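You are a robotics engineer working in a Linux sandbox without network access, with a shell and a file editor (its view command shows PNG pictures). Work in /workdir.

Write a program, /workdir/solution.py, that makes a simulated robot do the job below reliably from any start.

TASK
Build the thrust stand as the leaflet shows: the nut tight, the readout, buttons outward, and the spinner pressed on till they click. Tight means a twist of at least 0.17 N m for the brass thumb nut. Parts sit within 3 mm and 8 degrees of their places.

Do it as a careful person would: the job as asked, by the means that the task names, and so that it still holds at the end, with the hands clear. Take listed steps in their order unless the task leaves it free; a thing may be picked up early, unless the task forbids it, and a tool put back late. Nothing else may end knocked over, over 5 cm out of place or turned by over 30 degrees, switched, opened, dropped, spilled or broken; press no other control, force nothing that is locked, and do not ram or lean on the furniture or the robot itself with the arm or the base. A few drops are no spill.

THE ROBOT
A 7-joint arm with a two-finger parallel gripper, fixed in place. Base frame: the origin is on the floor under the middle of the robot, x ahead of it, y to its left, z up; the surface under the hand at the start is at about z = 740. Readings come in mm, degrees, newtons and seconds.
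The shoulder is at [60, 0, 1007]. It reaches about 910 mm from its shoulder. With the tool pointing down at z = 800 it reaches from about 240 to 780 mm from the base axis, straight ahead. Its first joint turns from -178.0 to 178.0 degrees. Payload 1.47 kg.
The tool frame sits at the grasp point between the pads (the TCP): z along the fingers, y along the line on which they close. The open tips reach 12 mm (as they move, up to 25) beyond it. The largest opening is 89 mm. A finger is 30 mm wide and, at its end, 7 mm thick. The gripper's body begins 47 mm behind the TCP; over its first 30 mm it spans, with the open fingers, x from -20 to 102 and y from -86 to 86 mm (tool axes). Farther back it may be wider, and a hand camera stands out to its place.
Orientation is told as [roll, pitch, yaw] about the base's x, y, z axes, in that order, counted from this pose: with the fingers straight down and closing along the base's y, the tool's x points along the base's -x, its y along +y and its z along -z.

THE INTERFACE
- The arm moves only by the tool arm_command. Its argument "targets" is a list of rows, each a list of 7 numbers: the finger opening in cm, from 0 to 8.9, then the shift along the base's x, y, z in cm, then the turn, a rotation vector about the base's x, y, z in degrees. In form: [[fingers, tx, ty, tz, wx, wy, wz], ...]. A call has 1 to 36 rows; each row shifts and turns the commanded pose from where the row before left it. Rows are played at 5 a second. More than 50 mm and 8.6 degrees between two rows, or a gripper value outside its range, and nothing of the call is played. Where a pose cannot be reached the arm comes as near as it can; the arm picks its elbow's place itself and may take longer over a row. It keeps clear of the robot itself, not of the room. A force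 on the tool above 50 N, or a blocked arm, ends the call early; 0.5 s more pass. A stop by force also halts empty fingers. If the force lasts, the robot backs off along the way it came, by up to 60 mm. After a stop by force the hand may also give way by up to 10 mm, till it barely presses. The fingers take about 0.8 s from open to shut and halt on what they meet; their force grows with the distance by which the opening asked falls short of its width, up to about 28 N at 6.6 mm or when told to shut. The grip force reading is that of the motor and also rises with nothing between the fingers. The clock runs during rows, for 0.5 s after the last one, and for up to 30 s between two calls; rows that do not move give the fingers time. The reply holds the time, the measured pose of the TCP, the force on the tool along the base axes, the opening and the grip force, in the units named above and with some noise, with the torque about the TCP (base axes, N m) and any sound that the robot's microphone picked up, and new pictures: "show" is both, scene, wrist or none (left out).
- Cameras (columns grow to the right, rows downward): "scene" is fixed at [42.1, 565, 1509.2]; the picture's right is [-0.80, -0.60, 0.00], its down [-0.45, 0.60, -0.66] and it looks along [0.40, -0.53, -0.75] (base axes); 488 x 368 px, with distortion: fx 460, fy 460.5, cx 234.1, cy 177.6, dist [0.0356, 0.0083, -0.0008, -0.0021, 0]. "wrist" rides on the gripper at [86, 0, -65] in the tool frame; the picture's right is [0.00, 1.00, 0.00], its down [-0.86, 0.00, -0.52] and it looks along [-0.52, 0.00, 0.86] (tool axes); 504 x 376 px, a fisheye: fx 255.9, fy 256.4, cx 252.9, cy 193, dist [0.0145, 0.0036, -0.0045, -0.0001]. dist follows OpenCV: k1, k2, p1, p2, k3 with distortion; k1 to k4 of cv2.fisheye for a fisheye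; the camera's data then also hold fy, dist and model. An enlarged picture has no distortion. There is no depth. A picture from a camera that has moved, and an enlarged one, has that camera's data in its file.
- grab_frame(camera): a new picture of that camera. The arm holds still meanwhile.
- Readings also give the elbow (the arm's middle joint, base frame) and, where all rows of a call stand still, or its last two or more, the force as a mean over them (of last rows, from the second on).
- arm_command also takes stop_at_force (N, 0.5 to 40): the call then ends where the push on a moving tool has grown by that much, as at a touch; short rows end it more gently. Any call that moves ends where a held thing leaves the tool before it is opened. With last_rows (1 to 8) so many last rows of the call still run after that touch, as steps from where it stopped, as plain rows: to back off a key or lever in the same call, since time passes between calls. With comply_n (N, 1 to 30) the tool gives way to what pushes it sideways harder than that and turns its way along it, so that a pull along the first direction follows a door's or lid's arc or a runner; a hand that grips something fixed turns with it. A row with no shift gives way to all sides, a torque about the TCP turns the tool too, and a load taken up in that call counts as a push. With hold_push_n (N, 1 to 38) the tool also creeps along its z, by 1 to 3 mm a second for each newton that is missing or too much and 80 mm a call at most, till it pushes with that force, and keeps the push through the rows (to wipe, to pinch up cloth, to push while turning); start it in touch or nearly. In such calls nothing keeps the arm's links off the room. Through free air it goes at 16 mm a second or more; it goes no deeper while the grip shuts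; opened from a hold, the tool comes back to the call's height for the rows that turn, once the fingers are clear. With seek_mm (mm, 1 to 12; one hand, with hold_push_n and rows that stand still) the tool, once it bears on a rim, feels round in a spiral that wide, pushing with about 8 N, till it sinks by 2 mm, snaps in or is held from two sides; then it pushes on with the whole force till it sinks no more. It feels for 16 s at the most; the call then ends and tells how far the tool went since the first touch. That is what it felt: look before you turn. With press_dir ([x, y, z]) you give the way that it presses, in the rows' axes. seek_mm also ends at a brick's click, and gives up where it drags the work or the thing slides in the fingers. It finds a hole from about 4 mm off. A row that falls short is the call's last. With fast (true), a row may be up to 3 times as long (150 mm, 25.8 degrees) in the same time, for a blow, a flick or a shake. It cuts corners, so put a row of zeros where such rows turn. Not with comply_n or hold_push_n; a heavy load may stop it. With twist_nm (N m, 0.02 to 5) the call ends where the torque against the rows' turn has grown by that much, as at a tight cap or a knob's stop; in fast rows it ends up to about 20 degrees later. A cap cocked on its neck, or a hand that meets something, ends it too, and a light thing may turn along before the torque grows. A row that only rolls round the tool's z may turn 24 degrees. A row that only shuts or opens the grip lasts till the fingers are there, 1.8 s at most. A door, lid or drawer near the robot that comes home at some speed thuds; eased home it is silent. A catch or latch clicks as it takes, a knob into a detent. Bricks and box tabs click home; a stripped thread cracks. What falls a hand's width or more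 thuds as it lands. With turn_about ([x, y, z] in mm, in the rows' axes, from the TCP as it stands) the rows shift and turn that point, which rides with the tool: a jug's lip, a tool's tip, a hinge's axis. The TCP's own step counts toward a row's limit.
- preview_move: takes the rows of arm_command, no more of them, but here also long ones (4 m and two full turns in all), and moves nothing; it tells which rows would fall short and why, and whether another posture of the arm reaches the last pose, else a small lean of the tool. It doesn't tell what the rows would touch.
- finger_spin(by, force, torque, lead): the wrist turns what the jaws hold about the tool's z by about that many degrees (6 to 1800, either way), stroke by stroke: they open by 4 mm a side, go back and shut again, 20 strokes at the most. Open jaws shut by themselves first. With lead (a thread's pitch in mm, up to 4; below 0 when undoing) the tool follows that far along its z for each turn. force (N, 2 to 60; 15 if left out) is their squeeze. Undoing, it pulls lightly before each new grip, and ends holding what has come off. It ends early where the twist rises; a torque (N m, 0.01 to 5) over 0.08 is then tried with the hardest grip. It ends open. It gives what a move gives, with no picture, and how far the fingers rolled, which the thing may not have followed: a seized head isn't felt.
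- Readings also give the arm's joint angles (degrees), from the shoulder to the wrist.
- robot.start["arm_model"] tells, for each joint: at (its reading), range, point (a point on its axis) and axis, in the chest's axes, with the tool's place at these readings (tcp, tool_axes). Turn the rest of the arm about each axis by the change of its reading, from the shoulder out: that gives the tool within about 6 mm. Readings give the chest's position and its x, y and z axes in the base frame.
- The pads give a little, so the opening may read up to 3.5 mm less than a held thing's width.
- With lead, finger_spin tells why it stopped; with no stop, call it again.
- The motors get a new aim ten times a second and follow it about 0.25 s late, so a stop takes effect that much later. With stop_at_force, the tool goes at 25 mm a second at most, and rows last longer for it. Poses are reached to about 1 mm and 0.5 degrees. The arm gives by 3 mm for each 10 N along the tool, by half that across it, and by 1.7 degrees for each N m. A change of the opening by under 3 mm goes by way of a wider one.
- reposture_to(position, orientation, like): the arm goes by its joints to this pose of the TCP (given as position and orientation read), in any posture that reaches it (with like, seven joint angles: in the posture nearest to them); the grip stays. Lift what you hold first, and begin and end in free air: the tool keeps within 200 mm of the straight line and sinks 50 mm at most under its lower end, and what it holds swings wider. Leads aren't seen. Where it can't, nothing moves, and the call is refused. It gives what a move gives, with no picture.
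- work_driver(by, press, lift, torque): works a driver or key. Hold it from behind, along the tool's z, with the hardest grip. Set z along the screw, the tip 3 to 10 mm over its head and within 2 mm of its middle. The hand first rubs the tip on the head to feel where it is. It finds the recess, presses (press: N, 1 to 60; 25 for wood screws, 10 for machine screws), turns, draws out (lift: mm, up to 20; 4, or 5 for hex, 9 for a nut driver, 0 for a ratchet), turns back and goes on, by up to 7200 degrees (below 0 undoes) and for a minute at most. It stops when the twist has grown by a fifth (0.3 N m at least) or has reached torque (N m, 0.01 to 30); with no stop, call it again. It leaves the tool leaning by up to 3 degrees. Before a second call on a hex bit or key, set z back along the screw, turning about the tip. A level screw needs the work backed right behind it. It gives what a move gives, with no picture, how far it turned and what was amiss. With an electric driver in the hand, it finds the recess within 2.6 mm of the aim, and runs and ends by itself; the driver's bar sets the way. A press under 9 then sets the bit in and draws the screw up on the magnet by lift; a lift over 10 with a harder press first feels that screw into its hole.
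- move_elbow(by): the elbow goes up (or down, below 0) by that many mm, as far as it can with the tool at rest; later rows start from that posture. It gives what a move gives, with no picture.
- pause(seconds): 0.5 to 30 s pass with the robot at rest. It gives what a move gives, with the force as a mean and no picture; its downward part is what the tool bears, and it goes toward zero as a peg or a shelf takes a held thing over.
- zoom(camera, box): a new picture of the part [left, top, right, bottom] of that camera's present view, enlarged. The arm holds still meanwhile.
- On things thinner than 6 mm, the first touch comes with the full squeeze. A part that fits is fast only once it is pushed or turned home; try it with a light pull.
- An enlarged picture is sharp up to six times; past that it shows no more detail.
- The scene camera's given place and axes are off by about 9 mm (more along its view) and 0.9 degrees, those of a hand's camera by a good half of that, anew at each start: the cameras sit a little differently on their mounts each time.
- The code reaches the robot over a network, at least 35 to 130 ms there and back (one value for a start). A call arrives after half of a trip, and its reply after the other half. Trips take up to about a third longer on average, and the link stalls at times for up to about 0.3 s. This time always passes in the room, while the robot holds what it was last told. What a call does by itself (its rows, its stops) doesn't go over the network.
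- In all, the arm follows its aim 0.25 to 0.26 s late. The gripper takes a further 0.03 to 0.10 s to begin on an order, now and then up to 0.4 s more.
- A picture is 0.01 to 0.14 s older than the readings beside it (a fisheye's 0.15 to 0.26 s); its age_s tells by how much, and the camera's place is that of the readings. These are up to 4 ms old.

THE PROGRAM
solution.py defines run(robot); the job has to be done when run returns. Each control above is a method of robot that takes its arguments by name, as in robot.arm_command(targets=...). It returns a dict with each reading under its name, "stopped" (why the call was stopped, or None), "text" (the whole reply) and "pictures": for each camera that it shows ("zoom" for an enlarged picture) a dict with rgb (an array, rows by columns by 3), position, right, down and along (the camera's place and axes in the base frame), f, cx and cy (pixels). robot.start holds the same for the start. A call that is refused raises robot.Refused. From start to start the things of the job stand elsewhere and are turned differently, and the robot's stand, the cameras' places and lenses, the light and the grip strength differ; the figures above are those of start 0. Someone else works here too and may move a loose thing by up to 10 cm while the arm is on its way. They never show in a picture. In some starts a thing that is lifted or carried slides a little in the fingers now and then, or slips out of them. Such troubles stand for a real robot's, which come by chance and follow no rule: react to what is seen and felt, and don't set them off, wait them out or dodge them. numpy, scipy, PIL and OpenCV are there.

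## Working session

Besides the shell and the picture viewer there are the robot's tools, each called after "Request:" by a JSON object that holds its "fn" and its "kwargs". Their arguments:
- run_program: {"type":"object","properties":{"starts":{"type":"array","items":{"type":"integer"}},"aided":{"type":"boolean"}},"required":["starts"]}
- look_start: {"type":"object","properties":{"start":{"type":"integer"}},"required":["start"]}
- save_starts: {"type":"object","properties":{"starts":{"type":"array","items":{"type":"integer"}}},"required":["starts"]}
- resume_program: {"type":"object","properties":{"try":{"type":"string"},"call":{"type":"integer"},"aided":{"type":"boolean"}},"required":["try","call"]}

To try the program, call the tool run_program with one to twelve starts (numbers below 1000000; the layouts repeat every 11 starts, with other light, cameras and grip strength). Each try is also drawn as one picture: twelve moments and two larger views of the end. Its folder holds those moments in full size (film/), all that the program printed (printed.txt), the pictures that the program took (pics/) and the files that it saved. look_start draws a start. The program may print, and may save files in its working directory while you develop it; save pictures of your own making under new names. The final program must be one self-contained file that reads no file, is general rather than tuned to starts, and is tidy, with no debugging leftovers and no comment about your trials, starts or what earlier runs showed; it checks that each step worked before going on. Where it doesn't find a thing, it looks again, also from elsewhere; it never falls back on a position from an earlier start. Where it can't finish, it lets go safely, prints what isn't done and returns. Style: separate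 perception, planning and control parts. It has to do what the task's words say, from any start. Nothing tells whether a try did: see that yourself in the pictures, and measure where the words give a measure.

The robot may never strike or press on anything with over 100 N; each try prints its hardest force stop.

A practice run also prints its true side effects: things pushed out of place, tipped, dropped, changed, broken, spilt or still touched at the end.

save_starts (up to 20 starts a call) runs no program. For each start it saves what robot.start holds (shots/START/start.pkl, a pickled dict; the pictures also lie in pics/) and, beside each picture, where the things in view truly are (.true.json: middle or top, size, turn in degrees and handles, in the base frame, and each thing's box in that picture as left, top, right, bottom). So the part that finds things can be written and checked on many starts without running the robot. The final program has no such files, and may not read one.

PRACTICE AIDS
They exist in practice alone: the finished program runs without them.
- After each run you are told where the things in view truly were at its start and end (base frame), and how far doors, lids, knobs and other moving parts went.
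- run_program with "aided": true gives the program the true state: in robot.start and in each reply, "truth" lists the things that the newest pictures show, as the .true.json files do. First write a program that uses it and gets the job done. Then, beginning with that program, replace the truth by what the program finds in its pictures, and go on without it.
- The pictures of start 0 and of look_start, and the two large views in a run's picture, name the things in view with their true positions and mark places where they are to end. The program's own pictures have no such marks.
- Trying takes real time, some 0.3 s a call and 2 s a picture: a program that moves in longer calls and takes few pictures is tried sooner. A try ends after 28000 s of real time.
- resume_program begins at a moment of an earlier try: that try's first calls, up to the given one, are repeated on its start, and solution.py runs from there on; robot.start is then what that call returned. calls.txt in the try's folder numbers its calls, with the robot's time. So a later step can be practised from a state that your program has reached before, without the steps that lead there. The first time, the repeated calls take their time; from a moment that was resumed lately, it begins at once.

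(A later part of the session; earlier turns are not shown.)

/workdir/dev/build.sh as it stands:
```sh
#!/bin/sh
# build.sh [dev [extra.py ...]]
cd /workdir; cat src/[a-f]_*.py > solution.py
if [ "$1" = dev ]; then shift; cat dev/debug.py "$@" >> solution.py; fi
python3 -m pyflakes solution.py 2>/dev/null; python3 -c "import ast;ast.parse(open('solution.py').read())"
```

```bash
cd /workdir; sed -n 1,340p src/f_act.py
```

```text
# ======================================================================================================
# Control
# ======================================================================================================

class Trouble(Exception):
    """A step did not go as planned."""


class Arm:
    """Moves the tool by poses, in the base frame as the wrist camera gives it."""
    ROWS_IN_CALL = 36

    def __init__(self, robot):
        self.robot, self.reading, self.chain, self.rig = robot, robot.start, Chain(robot.start), Rig()
        self.biases, self.last_sound = [], ""
        self._note_bias(robot.start["pictures"]["wrist"])
        self.aim, self.grip = self.tool, min(self.opening, MAX_OPENING)

    def _read_tool(self):
        rotation = Rotation.from_euler("xyz", self.reading["orientation"], degrees=True).as_matrix()
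        return pose(rotation @ TOOL_DOWN, self.reading["position"])

    def _note_bias(self, picture):
        seen, read = given_tool(picture), self._read_tool()
        self.biases.append(np.r_[seen[:3, 3] - read[:3, 3], turn_of(seen[:3, :3] @ read[:3, :3].T)])

    @property
    def tool(self):
        bias, read = np.median(self.biases, 0), self._read_tool()
        return pose(turn(bias[3:]) @ read[:3, :3], read[:3, 3] + bias[:3])

    @property
    def opening(self):
        return self.reading["gripper_width"]

    @property
    def angles(self):
        return np.array(self.reading["joint angles"])

    @property
    def is_holding(self):
        return self.grip == 0 and self.opening > 5

    @property
    def has_clicked(self):
        return "snap" in self.last_sound or "click" in self.last_sound

    def is_short_of(self, goal, margin):
        """Whether the tool, going along its fingers, has stopped before a pose or beside it."""
        x, y, z = apply(inverse(goal), self.tool[:3, 3])
        return np.linalg.norm((x, y, min(z, 0.0))) > margin

    def _note(self, reply):
        self.reading, self.last_sound = reply, str(reply.get("heard") or self.last_sound)
        if reply["stopped"]:
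            self.aim = self.tool
        return reply["stopped"]

    def _play(self, poses, **options):
        """Goes through poses, one for each row; gives the reason if that was stopped."""
        for first in range(0, len(poses), self.ROWS_IN_CALL):
            rows = []
            for target in poses[first:first + self.ROWS_IN_CALL]:
                shift, rotation = target[:3, 3] - self.aim[:3, 3], target[:3, :3] @ self.aim[:3, :3].T
                rows.append(np.round(np.r_[self.grip / 10, shift / 10, turn_of(rotation)], 5).tolist())
                self.aim = target
            stopped = self._note(self.robot.arm_command(targets=rows, **options))
            if stopped:
                return stopped
        return None

    def _eased(self, start, goal, step, last_joint):
        length, degrees = self.chain.effort(start, goal, last_joint)
        if length + degrees < 2:
            return []
        count = int(np.ceil(max(length / step, degrees / 7.5))) + 2
        speeds = np.minimum(3, np.minimum(np.arange(count) + 1, count - np.arange(count)))
        return self.chain.way(start, goal, np.cumsum(speeds) / speeds.sum(), last_joint)

    def travel(self, corners, step=45.0, opening=None):
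        """Goes through free air by corners and comes to rest; the opening changes after the second leg."""
        legs = [self._eased(start, goal, step, joint) for start, goal, joint
                in zip([self.aim] + corners, corners, [self.angles[6]] * 3 + [0.0] * len(corners))]
        legs[-1] += [corners[-1]] * 2
        for index, leg in enumerate(legs):
            self.grip = opening if index > 1 and opening is not None else self.grip
            held = self.opening if self.is_holding and opening is None else None
            if stopped := self._play(leg):
                raise Trouble(stopped)
            if held and abs(self.opening - held) > 2.5:
                raise Trouble("it has slipped in the fingers")
        missed = np.linalg.norm((self.tool - self.aim)[:3, 3])
        self._correct_aim()
        if missed > 15:
            raise Trouble("the arm did not get there")

    def _correct_aim(self):
        """Learns by how much the robot's own aim differs from this one; small differences are mostly friction."""
        tool = self.tool
        shift, rotation = (tool - self.aim)[:3, 3], turn_of(tool[:3, :3] @ self.aim[:3, :3].T)
        share = 1.0 if np.linalg.norm(shift) > 4 or np.linalg.norm(rotation) > 2 else 0.35
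        self.aim = pose(turn(share * rotation) @ self.aim[:3, :3], self.aim[:3, 3] + share * shift)

    def feel(self, goal, force, step=2.0):
        """Goes slowly toward goal till the tool meets a force; tells whether it met one."""
        count = max(1, int(np.ceil(self.chain.effort(self.aim, goal, self.angles[6])[0] / step)))
        stopped = self._play(self.chain.way(self.aim, goal, np.arange(1, count + 1) / count, self.angles[6]),
                             stop_at_force=force)
        if stopped and "force" not in stopped:
            raise Trouble(stopped)
        return bool(stopped)

    def push(self, force, rows=8):
        """Presses straight down with a force, giving way to all sides, then eases off."""
        for newtons, count in ((force, rows), (1, 4)):
            self._play([self.aim] * count, hold_push_n=newtons, press_dir=[0, 0, -1], comply_n=1.5)
        self.aim = self.tool

        """Opens the fingers to a width, or shuts them with their full force at 0."""
        self.grip = float(opening)
        self._play([self.aim] * 2)

    def spin(self, degrees, lead, torque):
        """Screws what is between the fingers; tells whether the twist rose to torque."""
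        stopped = self._note(self.robot.finger_spin(by=degrees, force=15, torque=torque, lead=lead))
        self.aim, self.grip = self.tool, self.opening
        return bool(stopped) and "twist" in stopped

    def raise_elbow(self):
        """Brings the elbow back up if the arm has let it sink."""
        angles = self.chain.solve(self.tool)
        sunk = 0 if angles is None else self.chain.forward(angles)[1][3, 2] - self.reading["elbow"][2]
        if sunk > 15:
            with suppress(self.robot.Refused):
                self._note(self.robot.move_elbow(by=float(sunk + 10)))

    def reposture(self, goal):
        """Goes by the joints to a pose in wide free air, in the posture that the plans count on."""
        angles = self.chain.solve(goal)
        orientation = Rotation.from_matrix(goal[:3, :3] @ TOOL_DOWN).as_euler("xyz", degrees=True)
        with suppress(self.robot.Refused):
            self._note(self.robot.reposture_to(position=goal[:3, 3].tolist(), orientation=orientation.tolist(),
                                               like=angles.tolist()))
            self.aim = self.tool

    def picture(self, point, radius):
        """An enlarged wrist picture of what lies within radius of a point."""
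        lens = self.robot.start["pictures"]["wrist"]
        height, width = lens["rgb"].shape[:2]
        local = apply(inverse(self.tool @ CAMERA_IN_TOOL @ self.rig.correction), point)
        middle = (lens["cx"], lens["cy"]) + lens["f"] * np.radians(angle_between(local, Z)) * unit(local[:2])
        half = int(np.clip(lens["f"] * np.arctan(radius / np.linalg.norm(local)), 42, height / 2 - 1))
        left, top = (int(np.clip(at - half, 0, size - 2 * half)) for at, size in zip(middle, (width, height)))
        picture = self.robot.zoom(camera="wrist", box=[left, top, left + 2 * half, top + 2 * half])["pictures"]["zoom"]
        self._note_bias(picture)
        return View(picture, self.rig, self.opening)


class Eyes:
    """Takes the pictures that keep the scene up to date."""
    WIDE = 420.0
    CLOSE = 195.0
    CREDIBLE = 0.33

    def __init__(self, arm, scene, planner):
        self.arm, self.scene, self.planner = arm, scene, planner
        self.close_views, self.last_seen, self.is_oriented = {}, {}, False

    def go(self, goal, opening=None, load=None):
        """Takes the hand to a pose by a clear way."""
        if not load and abs(self.arm.angles[2]) > 60:
            self.stand_clear()
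        width = load.width if load else opening
        corners = self.planner.route(self.arm.tool, goal, width, load, self.arm.angles[6])
        if corners is None:
            raise Trouble("there is no clear way")
        self.arm.travel(corners, 30.0 if load else 45.0, opening)
        self.arm.raise_elbow()

    def stand_clear(self):
        """Lifts the empty hand over the whole stand, and sets the arm's posture right if it has drifted."""
        arm, chain = self.arm, self.arm.chain
        with suppress(Trouble):
            arm.travel([self.planner.raised(arm.tool, arm.opening, None, STAND_HEADROOM - self.scene.headroom)], 30)
        if chain.solve(arm.tool) is None or abs(arm.angles[2]) > 40:
            azimuth = chain.azimuth(arm.tool[:3, 3])
            spot = chain.shoulder * (1, 1, 0) + 400 * facing(azimuth) + Z * (self.scene.table + 360)
            with suppress(Trouble):
                arm.travel([pose(arm.tool[:3, :3], spot)], 30)
            arm.reposture(pose(turn(Z * (azimuth - 180)) @ TOOL_DOWN, spot))

    def look(self, point, radius, distance, wish, part=None):
        """A view of a point from the free viewpoint that suits wish(sight, roll, pitch) best, or None."""
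        start = self.arm.tool
        yaw = self.arm.chain.yaw_of(start, self.arm.angles[6])

        def cost(tool, roll, pitch):
            swing = abs(self.arm.chain.azimuth(point) - roll - yaw)
            return wish(tool[:3, :3] @ SIGHT, roll, pitch) + 0.3 * swing + 0.1 * np.linalg.norm((tool - start)[:3, 3])

        for tool in islice(self.planner.viewpoints(point, distance, cost, part), 4):
            with suppress(Trouble):
                self.go(tool, MAX_OPENING)
                return self.arm.picture(point, radius)
        return None

    def overlook(self, points, slant=0.0):
        """Wide views from above onto points."""
        def wish(sight, *_):
            return 3 * abs(angle_between(sight, -Z) - slant)

        self.stand_clear()
        return [view for point in points if (view := self.look(point, 240, self.WIDE, wish))]

    def whole_table(self, offset=0):
        rows = ((-90 - offset, range(360 + offset, -400 - offset, -180)), (130 + offset, range(-360, 400, 180)))
        return apply(self.scene.base, [(x, y, 0) for y, xs in rows for x in xs])

    def survey(self):
        """Finds the base, the board, the leaflet and the parts, and corrects the camera's mount on the way."""
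        scene, views = self.scene, []
        scene.places, scene.base, scene.headroom = {}, None, UNKNOWN_HEADROOM
        for azimuth in (15, -25, 55, 0, 35, -60):
            views += self.overlook([self.arm.chain.shoulder * (1, 1, 0) + 500 * facing(azimuth) + scene.table * Z])
            scene.base = find_base(views, scene.table)
            if scene.base is not None:
                break
        else:
            raise LookupError("the base is not to be found")
        views += self.overlook(self.whole_table())
        near = nearest_views(views, scene.base[:3, 3], 6)
        scene.base = refine(BASE, scene.base, near, (12, 9, 7, 5, 4), LEVEL)
        if quality(BASE, scene.base, near, blur=3) < 0.75 * self.CREDIBLE:
            raise Trouble("what was taken for the base does not look like it")
        scene.leaflet = find_leaflet(views, scene.base)
        headroom = LOOSE_HEADROOM if scene.leaflet is not None else UNKNOWN_HEADROOM / 2
        scene.headroom = STAND_HEADROOM if scene.fitted else headroom
        self.calibrate()
        for part in scene.fitted:
            self.place(part, scene.seats(part)[0])
        scene.headroom = headroom
        if scene.leaflet is not None:
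            scene.leaflet = settle_flat(LEAFLET, scene.leaflet, scene.table, views, ())[1]
        scene.board = find_board(views, scene.base)
        scene.clutter = find_clutter(views, scene.table, scene.things())
        self.take_stock(views)
        self.is_oriented = True

    def calibrate(self):
        scene = self.scene
        stances = [(90, 25), (90, -12), (180, 0), (270, -12), (270, 25), (330, 0)]
        if self.arm.angles[6] > 0:
            stances = [(360 - roll, pitch) for roll, pitch in stances]
        views = [self.look(apply(scene.base, 20 * Z), 105, 230,
                           lambda _, roll, pitch: 2 * abs(roll - stance[0]) + 6 * abs(pitch - stance[1]))
                 for stance in stances]
        views = [view for view in views if view]
        scene.base = calibrate(self.arm.rig, scene.base, views)
        scene.table = scene.base[2, 3] - BOARD_THICKNESS
        if quality(BASE, scene.base, views) < self.CREDIBLE:
            self.arm.rig.correction, scene.table = pose(), TABLE_HEIGHT
            raise Trouble("the base does not look as it should")

    def take_stock(self, views, skip=None):
        """Looks in wide views for the loose parts that are unknown or no longer where they were."""
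        scene = self.scene
        floor = Floor(views, scene.table + 23, [thing for thing in scene.things() if thing[0] is LEAFLET])
        for part in sorted(set(STEPS) - {skip}, key=lambda part: (part.colour not in COLOURS, -part.shape.radius)):
            if part in scene.places:
                near = nearest_views(views, scene.middle(part), 3, scene.things(part))
                if (part in scene.fitted or len(near) < 2
                        or quality(part.shape, scene.places[part], near, scene.things(part), 2.0) > 0.3):
                    continue
            merit, frame = sight_part(part, floor, scene)
            if merit > 0.25:
                self.place(part, frame)
        return floor

    def place(self, part, frame, views=()):
        """Notes a part's pose; a round part that lies is counted as lying with its x on top."""
        if part.turns == 0 and abs(frame[2, 2]) < 0.9:
            frame = frame @ pose(turn(Z * heading(frame[2, :3])))
        self.scene.places[part], self.close_views[part] = frame, list(views)

    def lose(self, part, point):
        self.scene.places.pop(part, None)
        self.last_seen[part] = point

    def close_look(self, part, point, others):
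        """A near view of a part from another side than the views others."""
        def wish(sight, *_):
            apart = [angle_between(sight, point - view.eye) for view in others]
            return 2 * abs(angle_between(sight, -Z) - 32) + 8 * sum(max(0.0, 48 - angle) for angle in apart)

        return self.look(point, part.shape.radius + 24, self.CLOSE, wish, part)

    def inspect(self, part):
        """Measures a part from near; tells whether it is about where it was thought to be."""
        scene, views, point, score = self.scene, [], self.scene.middle(part), 0.0
        for count in (2, 3):
            for _ in range(count - len(views)):
                views += filter(None, [self.close_look(part, point, views)])
            if not views:
                break
            score, frame = polish(part, scene.places[part], views, scene.things(part))
            has_tipped = angle_between(frame[2, :3], scene.places[part][2, :3]) > 5
            if score < SURE or has_tipped or not self.close_views[part]:
                found = fit_part(part, point, 14, views, scene)
                score, frame = found if found[0] > score + 0.02 else (score, frame)
            if part not in scene.fitted:
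                score, frame = right_way_round(part, (score, frame), views, scene)
            if score > SURE or score < 0.7 * self.CREDIBLE:
                break
        if score < self.CREDIBLE:
            self.lose(part, point)
            return False
        self.place(part, grounded(part, frame, views, scene), views)
        return True

    def locate(self, part):
        """Measures a part; if it is not where it was, looks around there and then over the whole table."""
        scene = self.scene
        if part in scene.places and self.inspect(part):
            return
        searches = [(self.whole_table(), 10), (self.whole_table(80), 25)]
        if (last := self.last_seen.get(part)) is not None:
            around = [(*(last + 80 * facing(angle))[:2], scene.table) for angle in (45, 135, 225, 315)]
            searches.insert(0, (np.array(around), 0))
        for points, slant in searches:
            floor, tried = self.take_stock(self.overlook(points, slant), part), []
            for _ in range(3):
                merit, frame = sight_part(part, floor, scene, tried)
                if merit < 0.15:
                    break
                self.place(part, frame)
                tried.append(scene.middle(part))
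                if self.inspect(part):
                    return
            if last is not None and scene.is_over_seat(part, last, 40):
```

```bash
cd /workdir; sed -n 341,700p src/f_act.py; cat dev/debug.py
```

```text
                self.place(part, scene.seats(part)[0])
                if self.inspect(part):
                    return
        raise LookupError(f"the {part.name} is not to be found")

    def confirm(self, part):
        """Checks from where the hand is that a part has not been moved, and sharpens its pose."""
        scene = self.scene
        view = self.arm.picture(scene.middle(part), part.shape.radius + 24)
        blockers, views = scene.things(part), self.close_views[part][-2:] + [view]
        if quality(part.shape, scene.places[part], [view], blockers, 1.0) < 0.8 * self.CREDIBLE:
            return False
        frame = polish(part, scene.places[part], views, blockers, (1.5, 1, 0.8))[1]
        self.place(part, grounded(part, frame, views, scene), views)
        return True

    def check_load(self, load):
        """Brings the pose of a held part up to date; tells whether it is still near enough to how it was taken."""
        if not self.arm.is_holding:
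            raise Trouble("it has left the fingers")
        shape = load.part.shape
        view = self.arm.picture(apply(self.arm.tool @ load.frame, shape.middle), shape.radius + 14)
        expected = view.tool @ load.frame
        score, found = held_pose(load.part, expected, view)
        is_near = score > 0.9 * self.CREDIBLE
        if not is_near:
            score, found = held_pose(load.part, expected, view, anywhere=True)
        if (is_near or score > 0.5) and np.abs(apply(found, shape.points) - apply(expected, shape.points)).max() > 1:
            load.frame = inverse(view.tool) @ found
        return is_near

    def check_base(self, load):
        """Follows small shifts of the base, where that can be seen past the held part."""
        scene = self.scene
        view = self.arm.picture(apply(scene.base, 20 * Z), 105)
        blockers = scene.things(load.part)[1:] + [(load.part.shape, view.tool @ load.frame)]
        if view.sees(apply(scene.base, BASE.points), blockers).mean() < 0.2:
            return
        base = refine(BASE, scene.base, [view], (2.5, 1.5, 1, 0.8), SLIDING, blockers=blockers)
        if quality(BASE, base, [view], blockers) < 0.8 * self.CREDIBLE:
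            self.is_oriented = False
            raise Trouble("the base is no longer where it was")
        scene.base = base


class Builder:
    """Carries out the steps of the leaflet and checks each."""
    ROUNDS = 20
    REPEATS = 6
    PECKS = ((0, 0), (0.8, 0), (-0.8, 0), (0, 0.9), (0, -0.9), (1.8, 0.5), (-1.8, -0.5), (-1, 1.6), (1, -1.6))

    def __init__(self, robot):
        self.arm, self.scene = Arm(robot), Scene()
        self.planner = Planner(self.arm.chain, self.scene)
        self.eyes = Eyes(self.arm, self.scene, self.planner)
        self.load, self.fast, self.failed_grips = None, set(), []

    def build(self):
        """Works on the first open step till none is left, starting from a new look after any trouble."""
        fitted, rounds = self.scene.fitted, Counter()
        while len(fitted) < len(STEPS):
            part = STEPS[len(fitted)]
            rounds[part] += 1
            if rounds[part] > self.ROUNDS:
                raise Trouble(f"the {part.name} would not go on")
            try:
                if not self.eyes.is_oriented:
                    self.eyes.survey()
                self.advance(part)
            except Trouble as trouble:
                print(f"{part.name}: {trouble}")
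                rounds[part, str(trouble)] += 1
                if rounds[part, str(trouble)] > self.REPEATS:
                    raise
                self.free_hand()
                self.review()

    def sits_within(self, part, height, twist=6.0):
        """Whether a part, as last measured, is upright on its seat and at most a height over it."""
        if not self.scene.is_over_seat(part, self.scene.middle(part), 15):
            return False
        return all(np.less(self.scene.misfit(part), (2.5, height, 6.0, twist)))

    def is_home(self, part):
        twist = 3.5 if part is PROPELLER else 6.0
        return self.sits_within(part, 2.4, twist) and (part in self.fast or not part.fixing)

    def advance(self, part):
        """Looks at a part and does the next thing that it needs."""
        self.eyes.locate(part)
        if self.is_home(part):
            self.accept(part)
        elif part is PROPELLER and self.sits_within(part, 2.4, 180):
            self.swing_propeller()
        elif part.fixing == "screw" and self.sits_within(part, part.snug + 2.5):
            self.tighten(part)
        elif part.fixing == "click" and self.sits_within(part, part.entry - 2):
            self.press_home(part)
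        elif not self.fast.intersection(STEPS[STEPS.index(part) + 1:]):
            self.fast.discard(part)
            self.bring(part)

    def accept(self, part):
        """Counts a step as done, unless it has disturbed the part that it bears on."""
        self.scene.fitted.append(part)
        under = BEARS_ON.get(part)
        if under and not (self.eyes.inspect(under) and self.is_home(under)):
            del self.scene.fitted[STEPS.index(under):]

    def review(self):
        """Opens the steps again whose parts are not fast and have been knocked off their seats."""
        fitted = self.scene.fitted
        while self.eyes.is_oriented and fitted and fitted[-1] not in self.fast:
            if self.eyes.inspect(fitted[-1]) and self.is_home(fitted[-1]):
                return
            fitted.pop()

    def bring(self, part):
        """Takes a part and fits it, gets it to where it can be taken better, or clears the room around it."""
        scene, planner = self.scene, self.planner
        for other in scene.neighbours(part):
            if not self.eyes.close_views[other]:
                self.eyes.inspect(other)
        for other in [part] + scene.neighbours(part):
            if other is part or self.eyes.inspect(other):
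                if move := planner.next_move(other, self.failed_grips, is_due=other is part):
                    return self.carry_out(other, move)
                if stroke := planner.rake_for(other, self.failed_grips):
                    return self.rake(other, *stroke)
        raise Trouble("there is no way to take it")

    def carry_out(self, part, move):
        self.failed_grips.append(self.scene.places[part] @ move.grip)
        self.pick(part, move)
        self.failed_grips.clear()
        return self.fit(move.goal) if move.fits else self.set_down(move.goal)

    def rake(self, part, start, end):
        """Pushes a hemmed-in part into the open, or tips it off its edge."""
        arm, stroke = self.arm, (end - start)[:3, 3]
        self.failed_grips.append(start)
        self.reach_down(start, 0.0)
        arm.feel(shifted(arm.aim, stroke), 6, step=3)
        self.eyes.place(part, shifted(self.scene.places[part], 0.7 * (arm.tool - start)[:3, 3]))
        arm.travel([drawn_back(shifted(arm.aim, -2 * unit(stroke)), SHORT_STANDOFF)], 10)

    def reach_down(self, tool, opening):
        """Brings the empty fingers gently to a pose, or to just short of it where they touch."""
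        self.eyes.go(drawn_back(tool, SHORT_STANDOFF), opening)
        if self.arm.feel(tool, 4, step=3):
            is_blocked = self.arm.is_short_of(tool, 3.0)
            self.arm.travel([drawn_back(self.arm.aim, SHORT_STANDOFF if is_blocked else 1.5)], 10)
            if is_blocked:
                raise Trouble("the fingers met something on the way to it")

    def pick(self, part, move):
        arm, scene = self.arm, self.scene
        arm.last_sound = ""
        self.eyes.go(drawn_back(scene.places[part] @ move.grip, STANDOFF), move.opening)
        if not self.eyes.confirm(part):
            raise Trouble("it is no longer where it was")
        target = scene.places[part] @ move.grip
        touched = arm.feel(target, 4, step=4)
        if arm.is_short_of(target, 3.5):
            arm.travel([drawn_back(target, STANDOFF)], 10)
            raise Trouble("the fingers met something on the way to it")
        if touched:
            arm.travel([drawn_back(arm.tool, 1 + tip_reach(move.width) - tip_reach(move.opening))], 3)
        arm.set_grip(0)
        if not -3.7 < arm.opening - move.width < 2.8:
            arm.set_grip(move.opening)
            arm.travel([drawn_back(target, STANDOFF)], 10)
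            raise Trouble("the fingers did not close on it")
        slack = inverse(arm.tool) @ target
        slack = pose(turn(turn_of(slack[:3, :3]) * Y), slack[:3, 3] * (1, 0, 1))
        self.load = Load(part, slack @ inverse(move.grip), move.width)
        arm.travel([shifted(arm.aim, Z * LIFT)], 9)
        if part is PROPELLER and scene.peg is None:
            scene.peg = scene.places[part]

    def holding(self, frame):
        """The tool's pose that gives the held part a pose."""
        return frame @ inverse(self.load.frame)

    def gap(self, frame):
        """How far the held part is over a pose."""
        if not self.arm.is_holding:
            raise Trouble("it has left the fingers")
        return (self.arm.tool @ self.load.frame - frame)[2, 3]

    def let_go(self, frame):
        """Opens the fingers, draws them back, and notes where the part has been left."""
        arm, load = self.arm, self.load
        arm.set_grip(min(load.width + 10, MAX_OPENING))
        self.load = None
        self.eyes.place(load.part, frame, self.eyes.close_views[load.part])
        arm.travel([drawn_back(arm.aim, STANDOFF)], 10)

    def set_down(self, goal):
        arm, load = self.arm, self.load
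        self.eyes.go(self.holding(shifted(goal, Z * 30)), load=load)
        self.eyes.check_load(load)
        if self.planner.can_leave(load.part, goal, inverse(load.frame), load.width, 0.0):
            arm.travel([self.holding(shifted(goal, Z * 16))], 10)
        arm.feel(shifted(arm.aim, -Z * (self.gap(goal) + 2 * load.part.shape.radius)), 2.5)
        self.let_go(goal)

    def fit(self, seat):
        """Puts the held part onto its pins, peg or stud, trying a little aside where it lands on a rim."""
        arm, load, part = self.arm, self.load, self.load.part
        self.eyes.go(self.holding(shifted(seat, Z * (part.entry + 20))), load=load)
        self.eyes.check_base(load)
        seat, across = self.scene.nearest_seat(part, seat), arm.tool[:3, 1]
        for ahead, aside in self.PECKS:
            aim = shifted(seat, ahead * np.cross(across, Z) + aside * across)
            rest = shifted(aim, Z * part.snug)
            is_near = self.eyes.check_load(load)
            if not is_near or not self.planner.can_leave(part, rest, inverse(load.frame), load.width, 0.0):
                raise Trouble("it has slid too far in the fingers")
            arm.travel([self.holding(shifted(aim, Z * (part.entry + 5)))], 8)
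            if self.slide_on(rest):
                return self.click_and_leave(seat) if part is READOUT else self.let_go(seat)
            arm.travel([shifted(arm.aim, Z * (part.entry + 8 - self.gap(seat)))], 5)
        raise Trouble("it does not slide on")

    def slide_on(self, rest):
        """Lowers the held part toward rest, giving way to what guides it; tells whether it got there."""
        part = self.load.part
        if not self.arm.feel(self.holding(shifted(rest, -Z * 7)), 4):
            raise Trouble("nothing is there to bear it")
        before = np.inf
        while 1.5 < self.gap(rest) < before - 2.5:
            before = self.gap(rest)
            self.arm.push(SLIDING_FORCE, 6 + int(before / 3))
        return self.gap(rest) < min(4.0, (part.entry - part.snug) / 2)

    def click_and_leave(self, seat):
        """Presses the held part home; it counts as fast if the last thing heard is its click."""
        part = self.load.part
        self.arm.push(CLICK_FORCE, 10)
        self.let_go(seat)
        if self.arm.has_clicked:
            self.fast.add(part)

    def press_home(self, part):
        """Presses on the middle of a part with the shut fingertips, clear of its buttons.

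        It counts as fast if it clicks, or if it was down already.
        """
        arm = self.arm
        top = apply(self.scene.places[part], (0, 4 * (part is READOUT), part.shape.high[2]))
        yaw = heading(self.scene.base[:3, 0]) if part is READOUT else arm.chain.azimuth(top) - 180
        tool = pose(turn(Z * yaw) @ TOOL_DOWN, top + Z * tip_reach(0))
        self.reach_down(shifted(tool, Z * 5), 0.0)
        if arm.feel(shifted(tool, -Z * 8), 3, step=1):
            arm.push(CLICK_FORCE + 6, 10)
        arm.travel([shifted(arm.aim, Z * STANDOFF)], 10)
        if not arm.has_clicked and not self.sits_within(part, 0.6 * part.snug):
            raise Trouble("it has not clicked")
        self.fast.add(part)

    def tighten(self, part):
        """Screws the nut down from where it sits on the stud till the twist is reached."""
        arm, hold = self.arm, part.holds[0]
        seat, above = self.scene.seats(part)[0], self.scene.misfit(part)[1]
        origin = seat[:3, 3] + Z * (above + hold.spot[2] - hold.depth + tip_reach(hold.width))
        self.reach_down(pose(turn(Z * (arm.chain.azimuth(origin) - 100)) @ TOOL_DOWN, origin), hold.width + 12)
        if any(arm.spin(1440, NUT_PITCH, NUT_TORQUE) for _ in range(3)):
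            self.fast.add(part)
        arm.set_grip(hold.width + 14)
        arm.travel([shifted(arm.aim, Z * STANDOFF)], 10)

    def swing_propeller(self):
        """Turns the propeller on its shaft into line, with the fingers loosely astride one blade."""
        arm, tools = self.arm, self.planner.swing_for(self.arm.tool)
        if tools is None:
            raise Trouble("there is no way to turn it")
        self.reach_down(tools[0], BLADE_WIDTH + 10)
        if any(arm.feel(tool, 4) for tool in tools[1:]):
            raise Trouble("it does not turn")
        arm.set_grip(BLADE_WIDTH)
        arm.set_grip(BLADE_WIDTH + 10)
        self.eyes.place(PROPELLER, self.scene.nearest_seat(PROPELLER, tools[-1]), self.eyes.close_views[PROPELLER])
        arm.travel([shifted(arm.aim, Z * STANDOFF)], 10)

    def free_hand(self):
        """Puts down what the hand holds, or notes where that must have fallen, and stands clear."""
        arm, scene, load = self.arm, self.scene, self.load
        if load and arm.is_holding:
            with suppress(Trouble):
                self.put_aside()
        if self.load:
            if arm.is_holding:
                with suppress(Trouble):
                    arm.feel(shifted(arm.aim, -Z * 250), 2.5, step=3)
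            arm.set_grip(min(load.width + 10, MAX_OPENING))
            self.load, point = None, apply(arm.tool @ load.frame, load.part.shape.middle)
            self.eyes.lose(load.part, point)
            if scene.is_over_seat(load.part, point, 12):
                self.eyes.place(load.part, scene.nearest_seat(load.part, arm.tool @ load.frame))
        self.eyes.stand_clear()

    def put_aside(self):
        """Sets the held part down on a free spot: standing if that can be done, else as it hangs."""
        arm, load, part = self.arm, self.load, self.load.part
        if arm.opening < load.width - 4:
            hang = apply(arm.tool @ load.frame, part.shape.points)[:, 2].max() - apply(arm.tool, Z * 18)[2]
            load.frame, load.width = inverse(arm.tool) @ shifted(arm.tool @ load.frame, -Z * hang), arm.opening
        spots = self.planner.free_spots(part, arm.tool[:3, 3])
        hanging = (arm.tool @ load.frame)[2, :3]
        for up in sorted(part.stands, key=lambda up: -up @ hanging) + [hanging]:
            goal = self.planner.stand_for(part, up, inverse(load.frame), load.width, spots, 0.0)
            if goal is not None:
                return self.set_down(goal)
        return None


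def run(robot):
    builder = Builder(robot)
    try:
        builder.build()
    except (Trouble, LookupError, robot.Refused) as trouble:
        print(f"Stopped: {trouble}.")
    with suppress(Trouble, robot.Refused):
        builder.free_hand()
    missing = [part.name for part in STEPS if part not in builder.scene.fitted]
    print("Not done: " + ", ".join(missing) if missing else "The thrust stand is built.")


# ---- dev only ----
import time as _time, pickle as _pickle, builtins as _bi, traceback as _tb
np.set_printoptions(precision=2,suppress=True,linewidth=200)
_T0=_time.time(); _S={'arm':None,'n':0,'depth':0}
import warnings; warnings.simplefilter('ignore',UserWarning)
def _show(T): return np.round(np.r_[T[:3,3],Rotation.from_matrix(T[:3,:3]).as_euler('xyz',degrees=True)],1)
def _log(*a):
    arm=_S['arm']
    with open('log.txt','a') as f: _bi.print(f"[{_time.time()-_T0:4.0f} {arm.reading['t'] if arm else 0:5.0f} #{_S['n']}]",*a,file=f)
def _wrap(owner,name,after=None,before=None):
    f=getattr(owner,name) if not isinstance(owner,dict) else owner[name]
    def g(*a,**k):
        if before: before(*a,**k)
        r=f(*a,**k)
        if after: after(r,*a,**k)
        return r
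    if isinstance(owner,dict): owner[name]=g
    else: setattr(owner,name,g)
_G=globals()
def _init(r,self,robot): _S['arm']=self
_wrap(Arm,'__init__',_init)
def _note(r,self,reply):
    _S['n']+=1
    if reply.get('heard') or (r and 'changed by as much' not in r): _log('   note',(r or '')[:90],reply.get('heard'),reply['joint angles'],reply['gripper_width'],reply['position'])
    if 'short' in reply['text']: _log('   SHORT',reply['text'][:300].replace('\n',' '))
_wrap(Arm,'_note',_note)
_S['views']=[]
def _vinit(r,self,picture,rig,opening):
    _S['n']+=1; self.id=_S['n']; _S['views'].append((self.id,{k:picture[k] for k in ('position','right','down','along','f','cx','cy')},opening))
    cv2.imwrite(f'v{self.id:03d}.png',picture['rgb'][:,:,::-1]); _pickle.dump(_S['views'],open('views.pkl','wb'))
_wrap(View,'__init__',_vinit)
def _ids(vs): return [v.id for v in vs]
def _dump(sc,rig):
    _pickle.dump(dict(corr=rig.correction,table=sc.table,base=sc.base,board=sc.board,leaflet=sc.leaflet,peg=sc.peg,places={p.name:T for p,T in sc.places.items()},fitted=[p.name for p in sc.fitted],clutter=None if sc.clutter is None else sc.clutter.data),open(f"scene{_S['n']:03d}.pkl",'wb'))
_wrap(_G,'calibrate',lambda r,rig,base,views:_log('calib',_show(r),_show(rig.correction),np.array([quality(BASE,r,[v]) for v in views]),_ids(views)))
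_wrap(_G,'sight_part',lambda r,part,floor,*a,**k:_log(' sight',part.name,round(r[0],2),None if r[1] is None else _show(r[1]),_ids(floor.views)[0]))
_wrap(_G,'find_flat',lambda r,*a:_log(' flat',round(r[0],2),_show(r[1])))
def _insp0(self,part): _S['i0']=_S['n']; _S['T0']=self.scene.places[part]
def _insp(r,self,part,*a):
    sc=self.scene
    if not r: _log('inspect',part.name,'FAILED',_show(_S['T0']),_S.get('q'),[v[0] for v in _S['views'] if v[0]>_S['i0']]); return _dump(sc,self.arm.rig)
    T=sc.places[part]; vs=self.close_views[part]
    _log('inspect',part.name,_show(T),np.array([quality(part.shape,T,[v],sc.things(part)) for v in vs]),_ids(vs),np.array(sc.misfit(part)) if sc.is_over_seat(part,sc.middle(part),15) else ''); _dump(sc,self.arm.rig)
_wrap(Eyes,'inspect',_insp,_insp0)
def _conf(r,self,part):
    sc=self.scene; T=sc.places[part]; _log(' confirm',r,_show(T),np.array([quality(part.shape,T,[v],sc.things(part)) for v in self.close_views[part]]) if r else _S.get('q'))
_wrap(Eyes,'confirm',_conf)
def _held(r,part,expected,view,anywhere=False):
    d=inverse(view.tool); a=apply(d@r[1],part.shape.middle)-apply(d@expected,part.shape.middle)
    _log(' held','ANY' if anywhere else '',view.id,round(r[0],2),round(quality(part.shape,expected,[view]),2),'shift',a,'turn',turn_of((d@r[1]@inverse(d@expected))[:3,:3]))
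    _pickle.dump((part.name,expected),open(f'held{view.id:03d}.pkl','wb'))
_wrap(_G,'held_pose',_held)
def _move(m,self,part,failed,is_due=True):
    if m is None: return _log('move NONE')
    a,b=self.scene.places[part]@m.grip,m.goal@m.grip
    _log('move',part.name,'FIT' if m.fits else f'DOWN {_show(m.goal)}',m.width,m.opening,'tilt',round(angle_between(a[:3,2],-Z)),round(angle_between(b[:3,2],-Z)),'at',np.round(m.grip[:3,3]))
_wrap(Planner,'next_move',_move)
def _state(tag):
    def f(r,self,*a,**k):
        arm=_S['arm']; b=_S.get('b'); extra=''
        if b and b.load and _S.get('rest') is not None: extra=f"off {(arm.tool@b.load.frame-_S['rest'])[:3,3]}"
        _log('  ',tag,r if tag!='push' else a,f"err {(arm.tool-arm.aim)[:3,3]}" if not r and tag=='feel' else '','F',arm.reading['wrist_force'],'w',arm.opening,extra)
    return f
for _n in ('feel','push','spin'): _wrap(Arm,_n,_state(_n))
_wrap(Arm,'set_grip',lambda r,self,o:o==0 and _log('   shut',self.opening,self.reading['grasp_force'],self.reading['wrist_force'],self.angles.round()))
_wrap(Arm,'is_short_of',lambda r,self,goal,margin:(r or np.linalg.norm((self.tool-goal)[:3,3])>2.5) and _log('   short',r,apply(inverse(goal),self.tool[:3,3]),self.angles.round()))
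def _binit(r,self,robot): _S['b']=self
_wrap(Builder,'__init__',_binit)
def _slide(self,rest,*a): _S['rest']=rest; _log('   start off',(self.arm.tool@self.load.frame-rest)[:3,3],self.arm.angles.round())
_wrap(Builder,'slide_on',None,_slide)
for _n in ('let_go','set_down'): _wrap(Builder,_n,None,lambda *a:_S.update(rest=None))
for _n in ('press_home','swing_propeller','rake','put_aside','accept'): _wrap(Builder,_n,None,lambda *a,n=_n:_log(n.upper(),*[p.name if hasattr(p,'name') else _show(p) for p in a[1:]]))
_wrap(Eyes,'overlook',None,lambda self,p,*a:_log('overlook',len(p)))
_wrap(Arm,'reposture',lambda r,self,g:_log('REPOSTURE',self.angles),lambda self,g:_log('twisted',self.angles))
def _cb(self,load): _S['base0']=self.scene.base
_wrap(Eyes,'check_base',lambda r,self,load:_log(' base',_show(self.scene.base),(self.scene.base-_S['base0'])[:2,3],_S['q']),_cb)
_wrap(_G,'quality',lambda r,*a,**k:_S.update(q=round(r,2)))
def _trouble(self,*a): Exception.__init__(self,*a); _log('TROUBLE',*a,_tb.extract_stack()[-3].name,_tb.extract_stack()[-4].name)
Trouble.__init__=_trouble
```

```bash
cd /workdir; mkdir -p dev/src_033 && cp src/*.py dev/src_033/; sh dev/build.sh; awk 'length>120' solution.py | wc -l; wc -l solution.py; python3 - <<'E'
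import ast,re,collections
s=open('solution.py').read()
t=ast.parse(s)
names=set()
for n in ast.walk(t):
    if isinstance(n,(ast.FunctionDef,ast.ClassDef)): names.add(n.name)
    if isinstance(n,(ast.Import,ast.ImportFrom)):
        for a in n.names: names.add(a.asname or a.name)
    if isinstance(n,ast.Name) and isinstance(n.ctx,ast.Store) and n.id.isupper(): names.add(n.id)
    if isinstance(n,ast.Attribute) and isinstance(n.ctx,ast.Store): names.add(n.attr)
c=collections.Counter(re.findall(r'\w+',s))
print([n for n in names if c[n]<2])
# unused args / locals
for f in ast.walk(t):
    if isinstance(f,ast.FunctionDef):
        loads={n.id for n in ast.walk(f) if isinstance(n,ast.Name) and isinstance(n.ctx,ast.Load)}
        st={n.id for n in ast.walk(f) if isinstance(n,ast.Name) and isinstance(n.ctx,ast.Store)}|{a.arg for a in f.args.args}
        u=st-loads-{'_','self'}
        if u: print(f.name,u)
E
grep -n -i "open(\|imwrite\|truth\|debug\|start [0-9]\|trial\|TODO" solution.py; df -h /workdir | tail -1; nproc
```

```text
0
2321 solution.py
[]
1140:    def is_open(point):
1144:    spots = list(islice((found for found in likely_spots(part, floor, scene) if is_open(found[1] - 8 * Z)), 8))
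1149:        if trust * merit > best[0] and is_open(apply(frame, part.shape.middle)):
/dev/vda        252G  4.7G   77G   6% /
2
```

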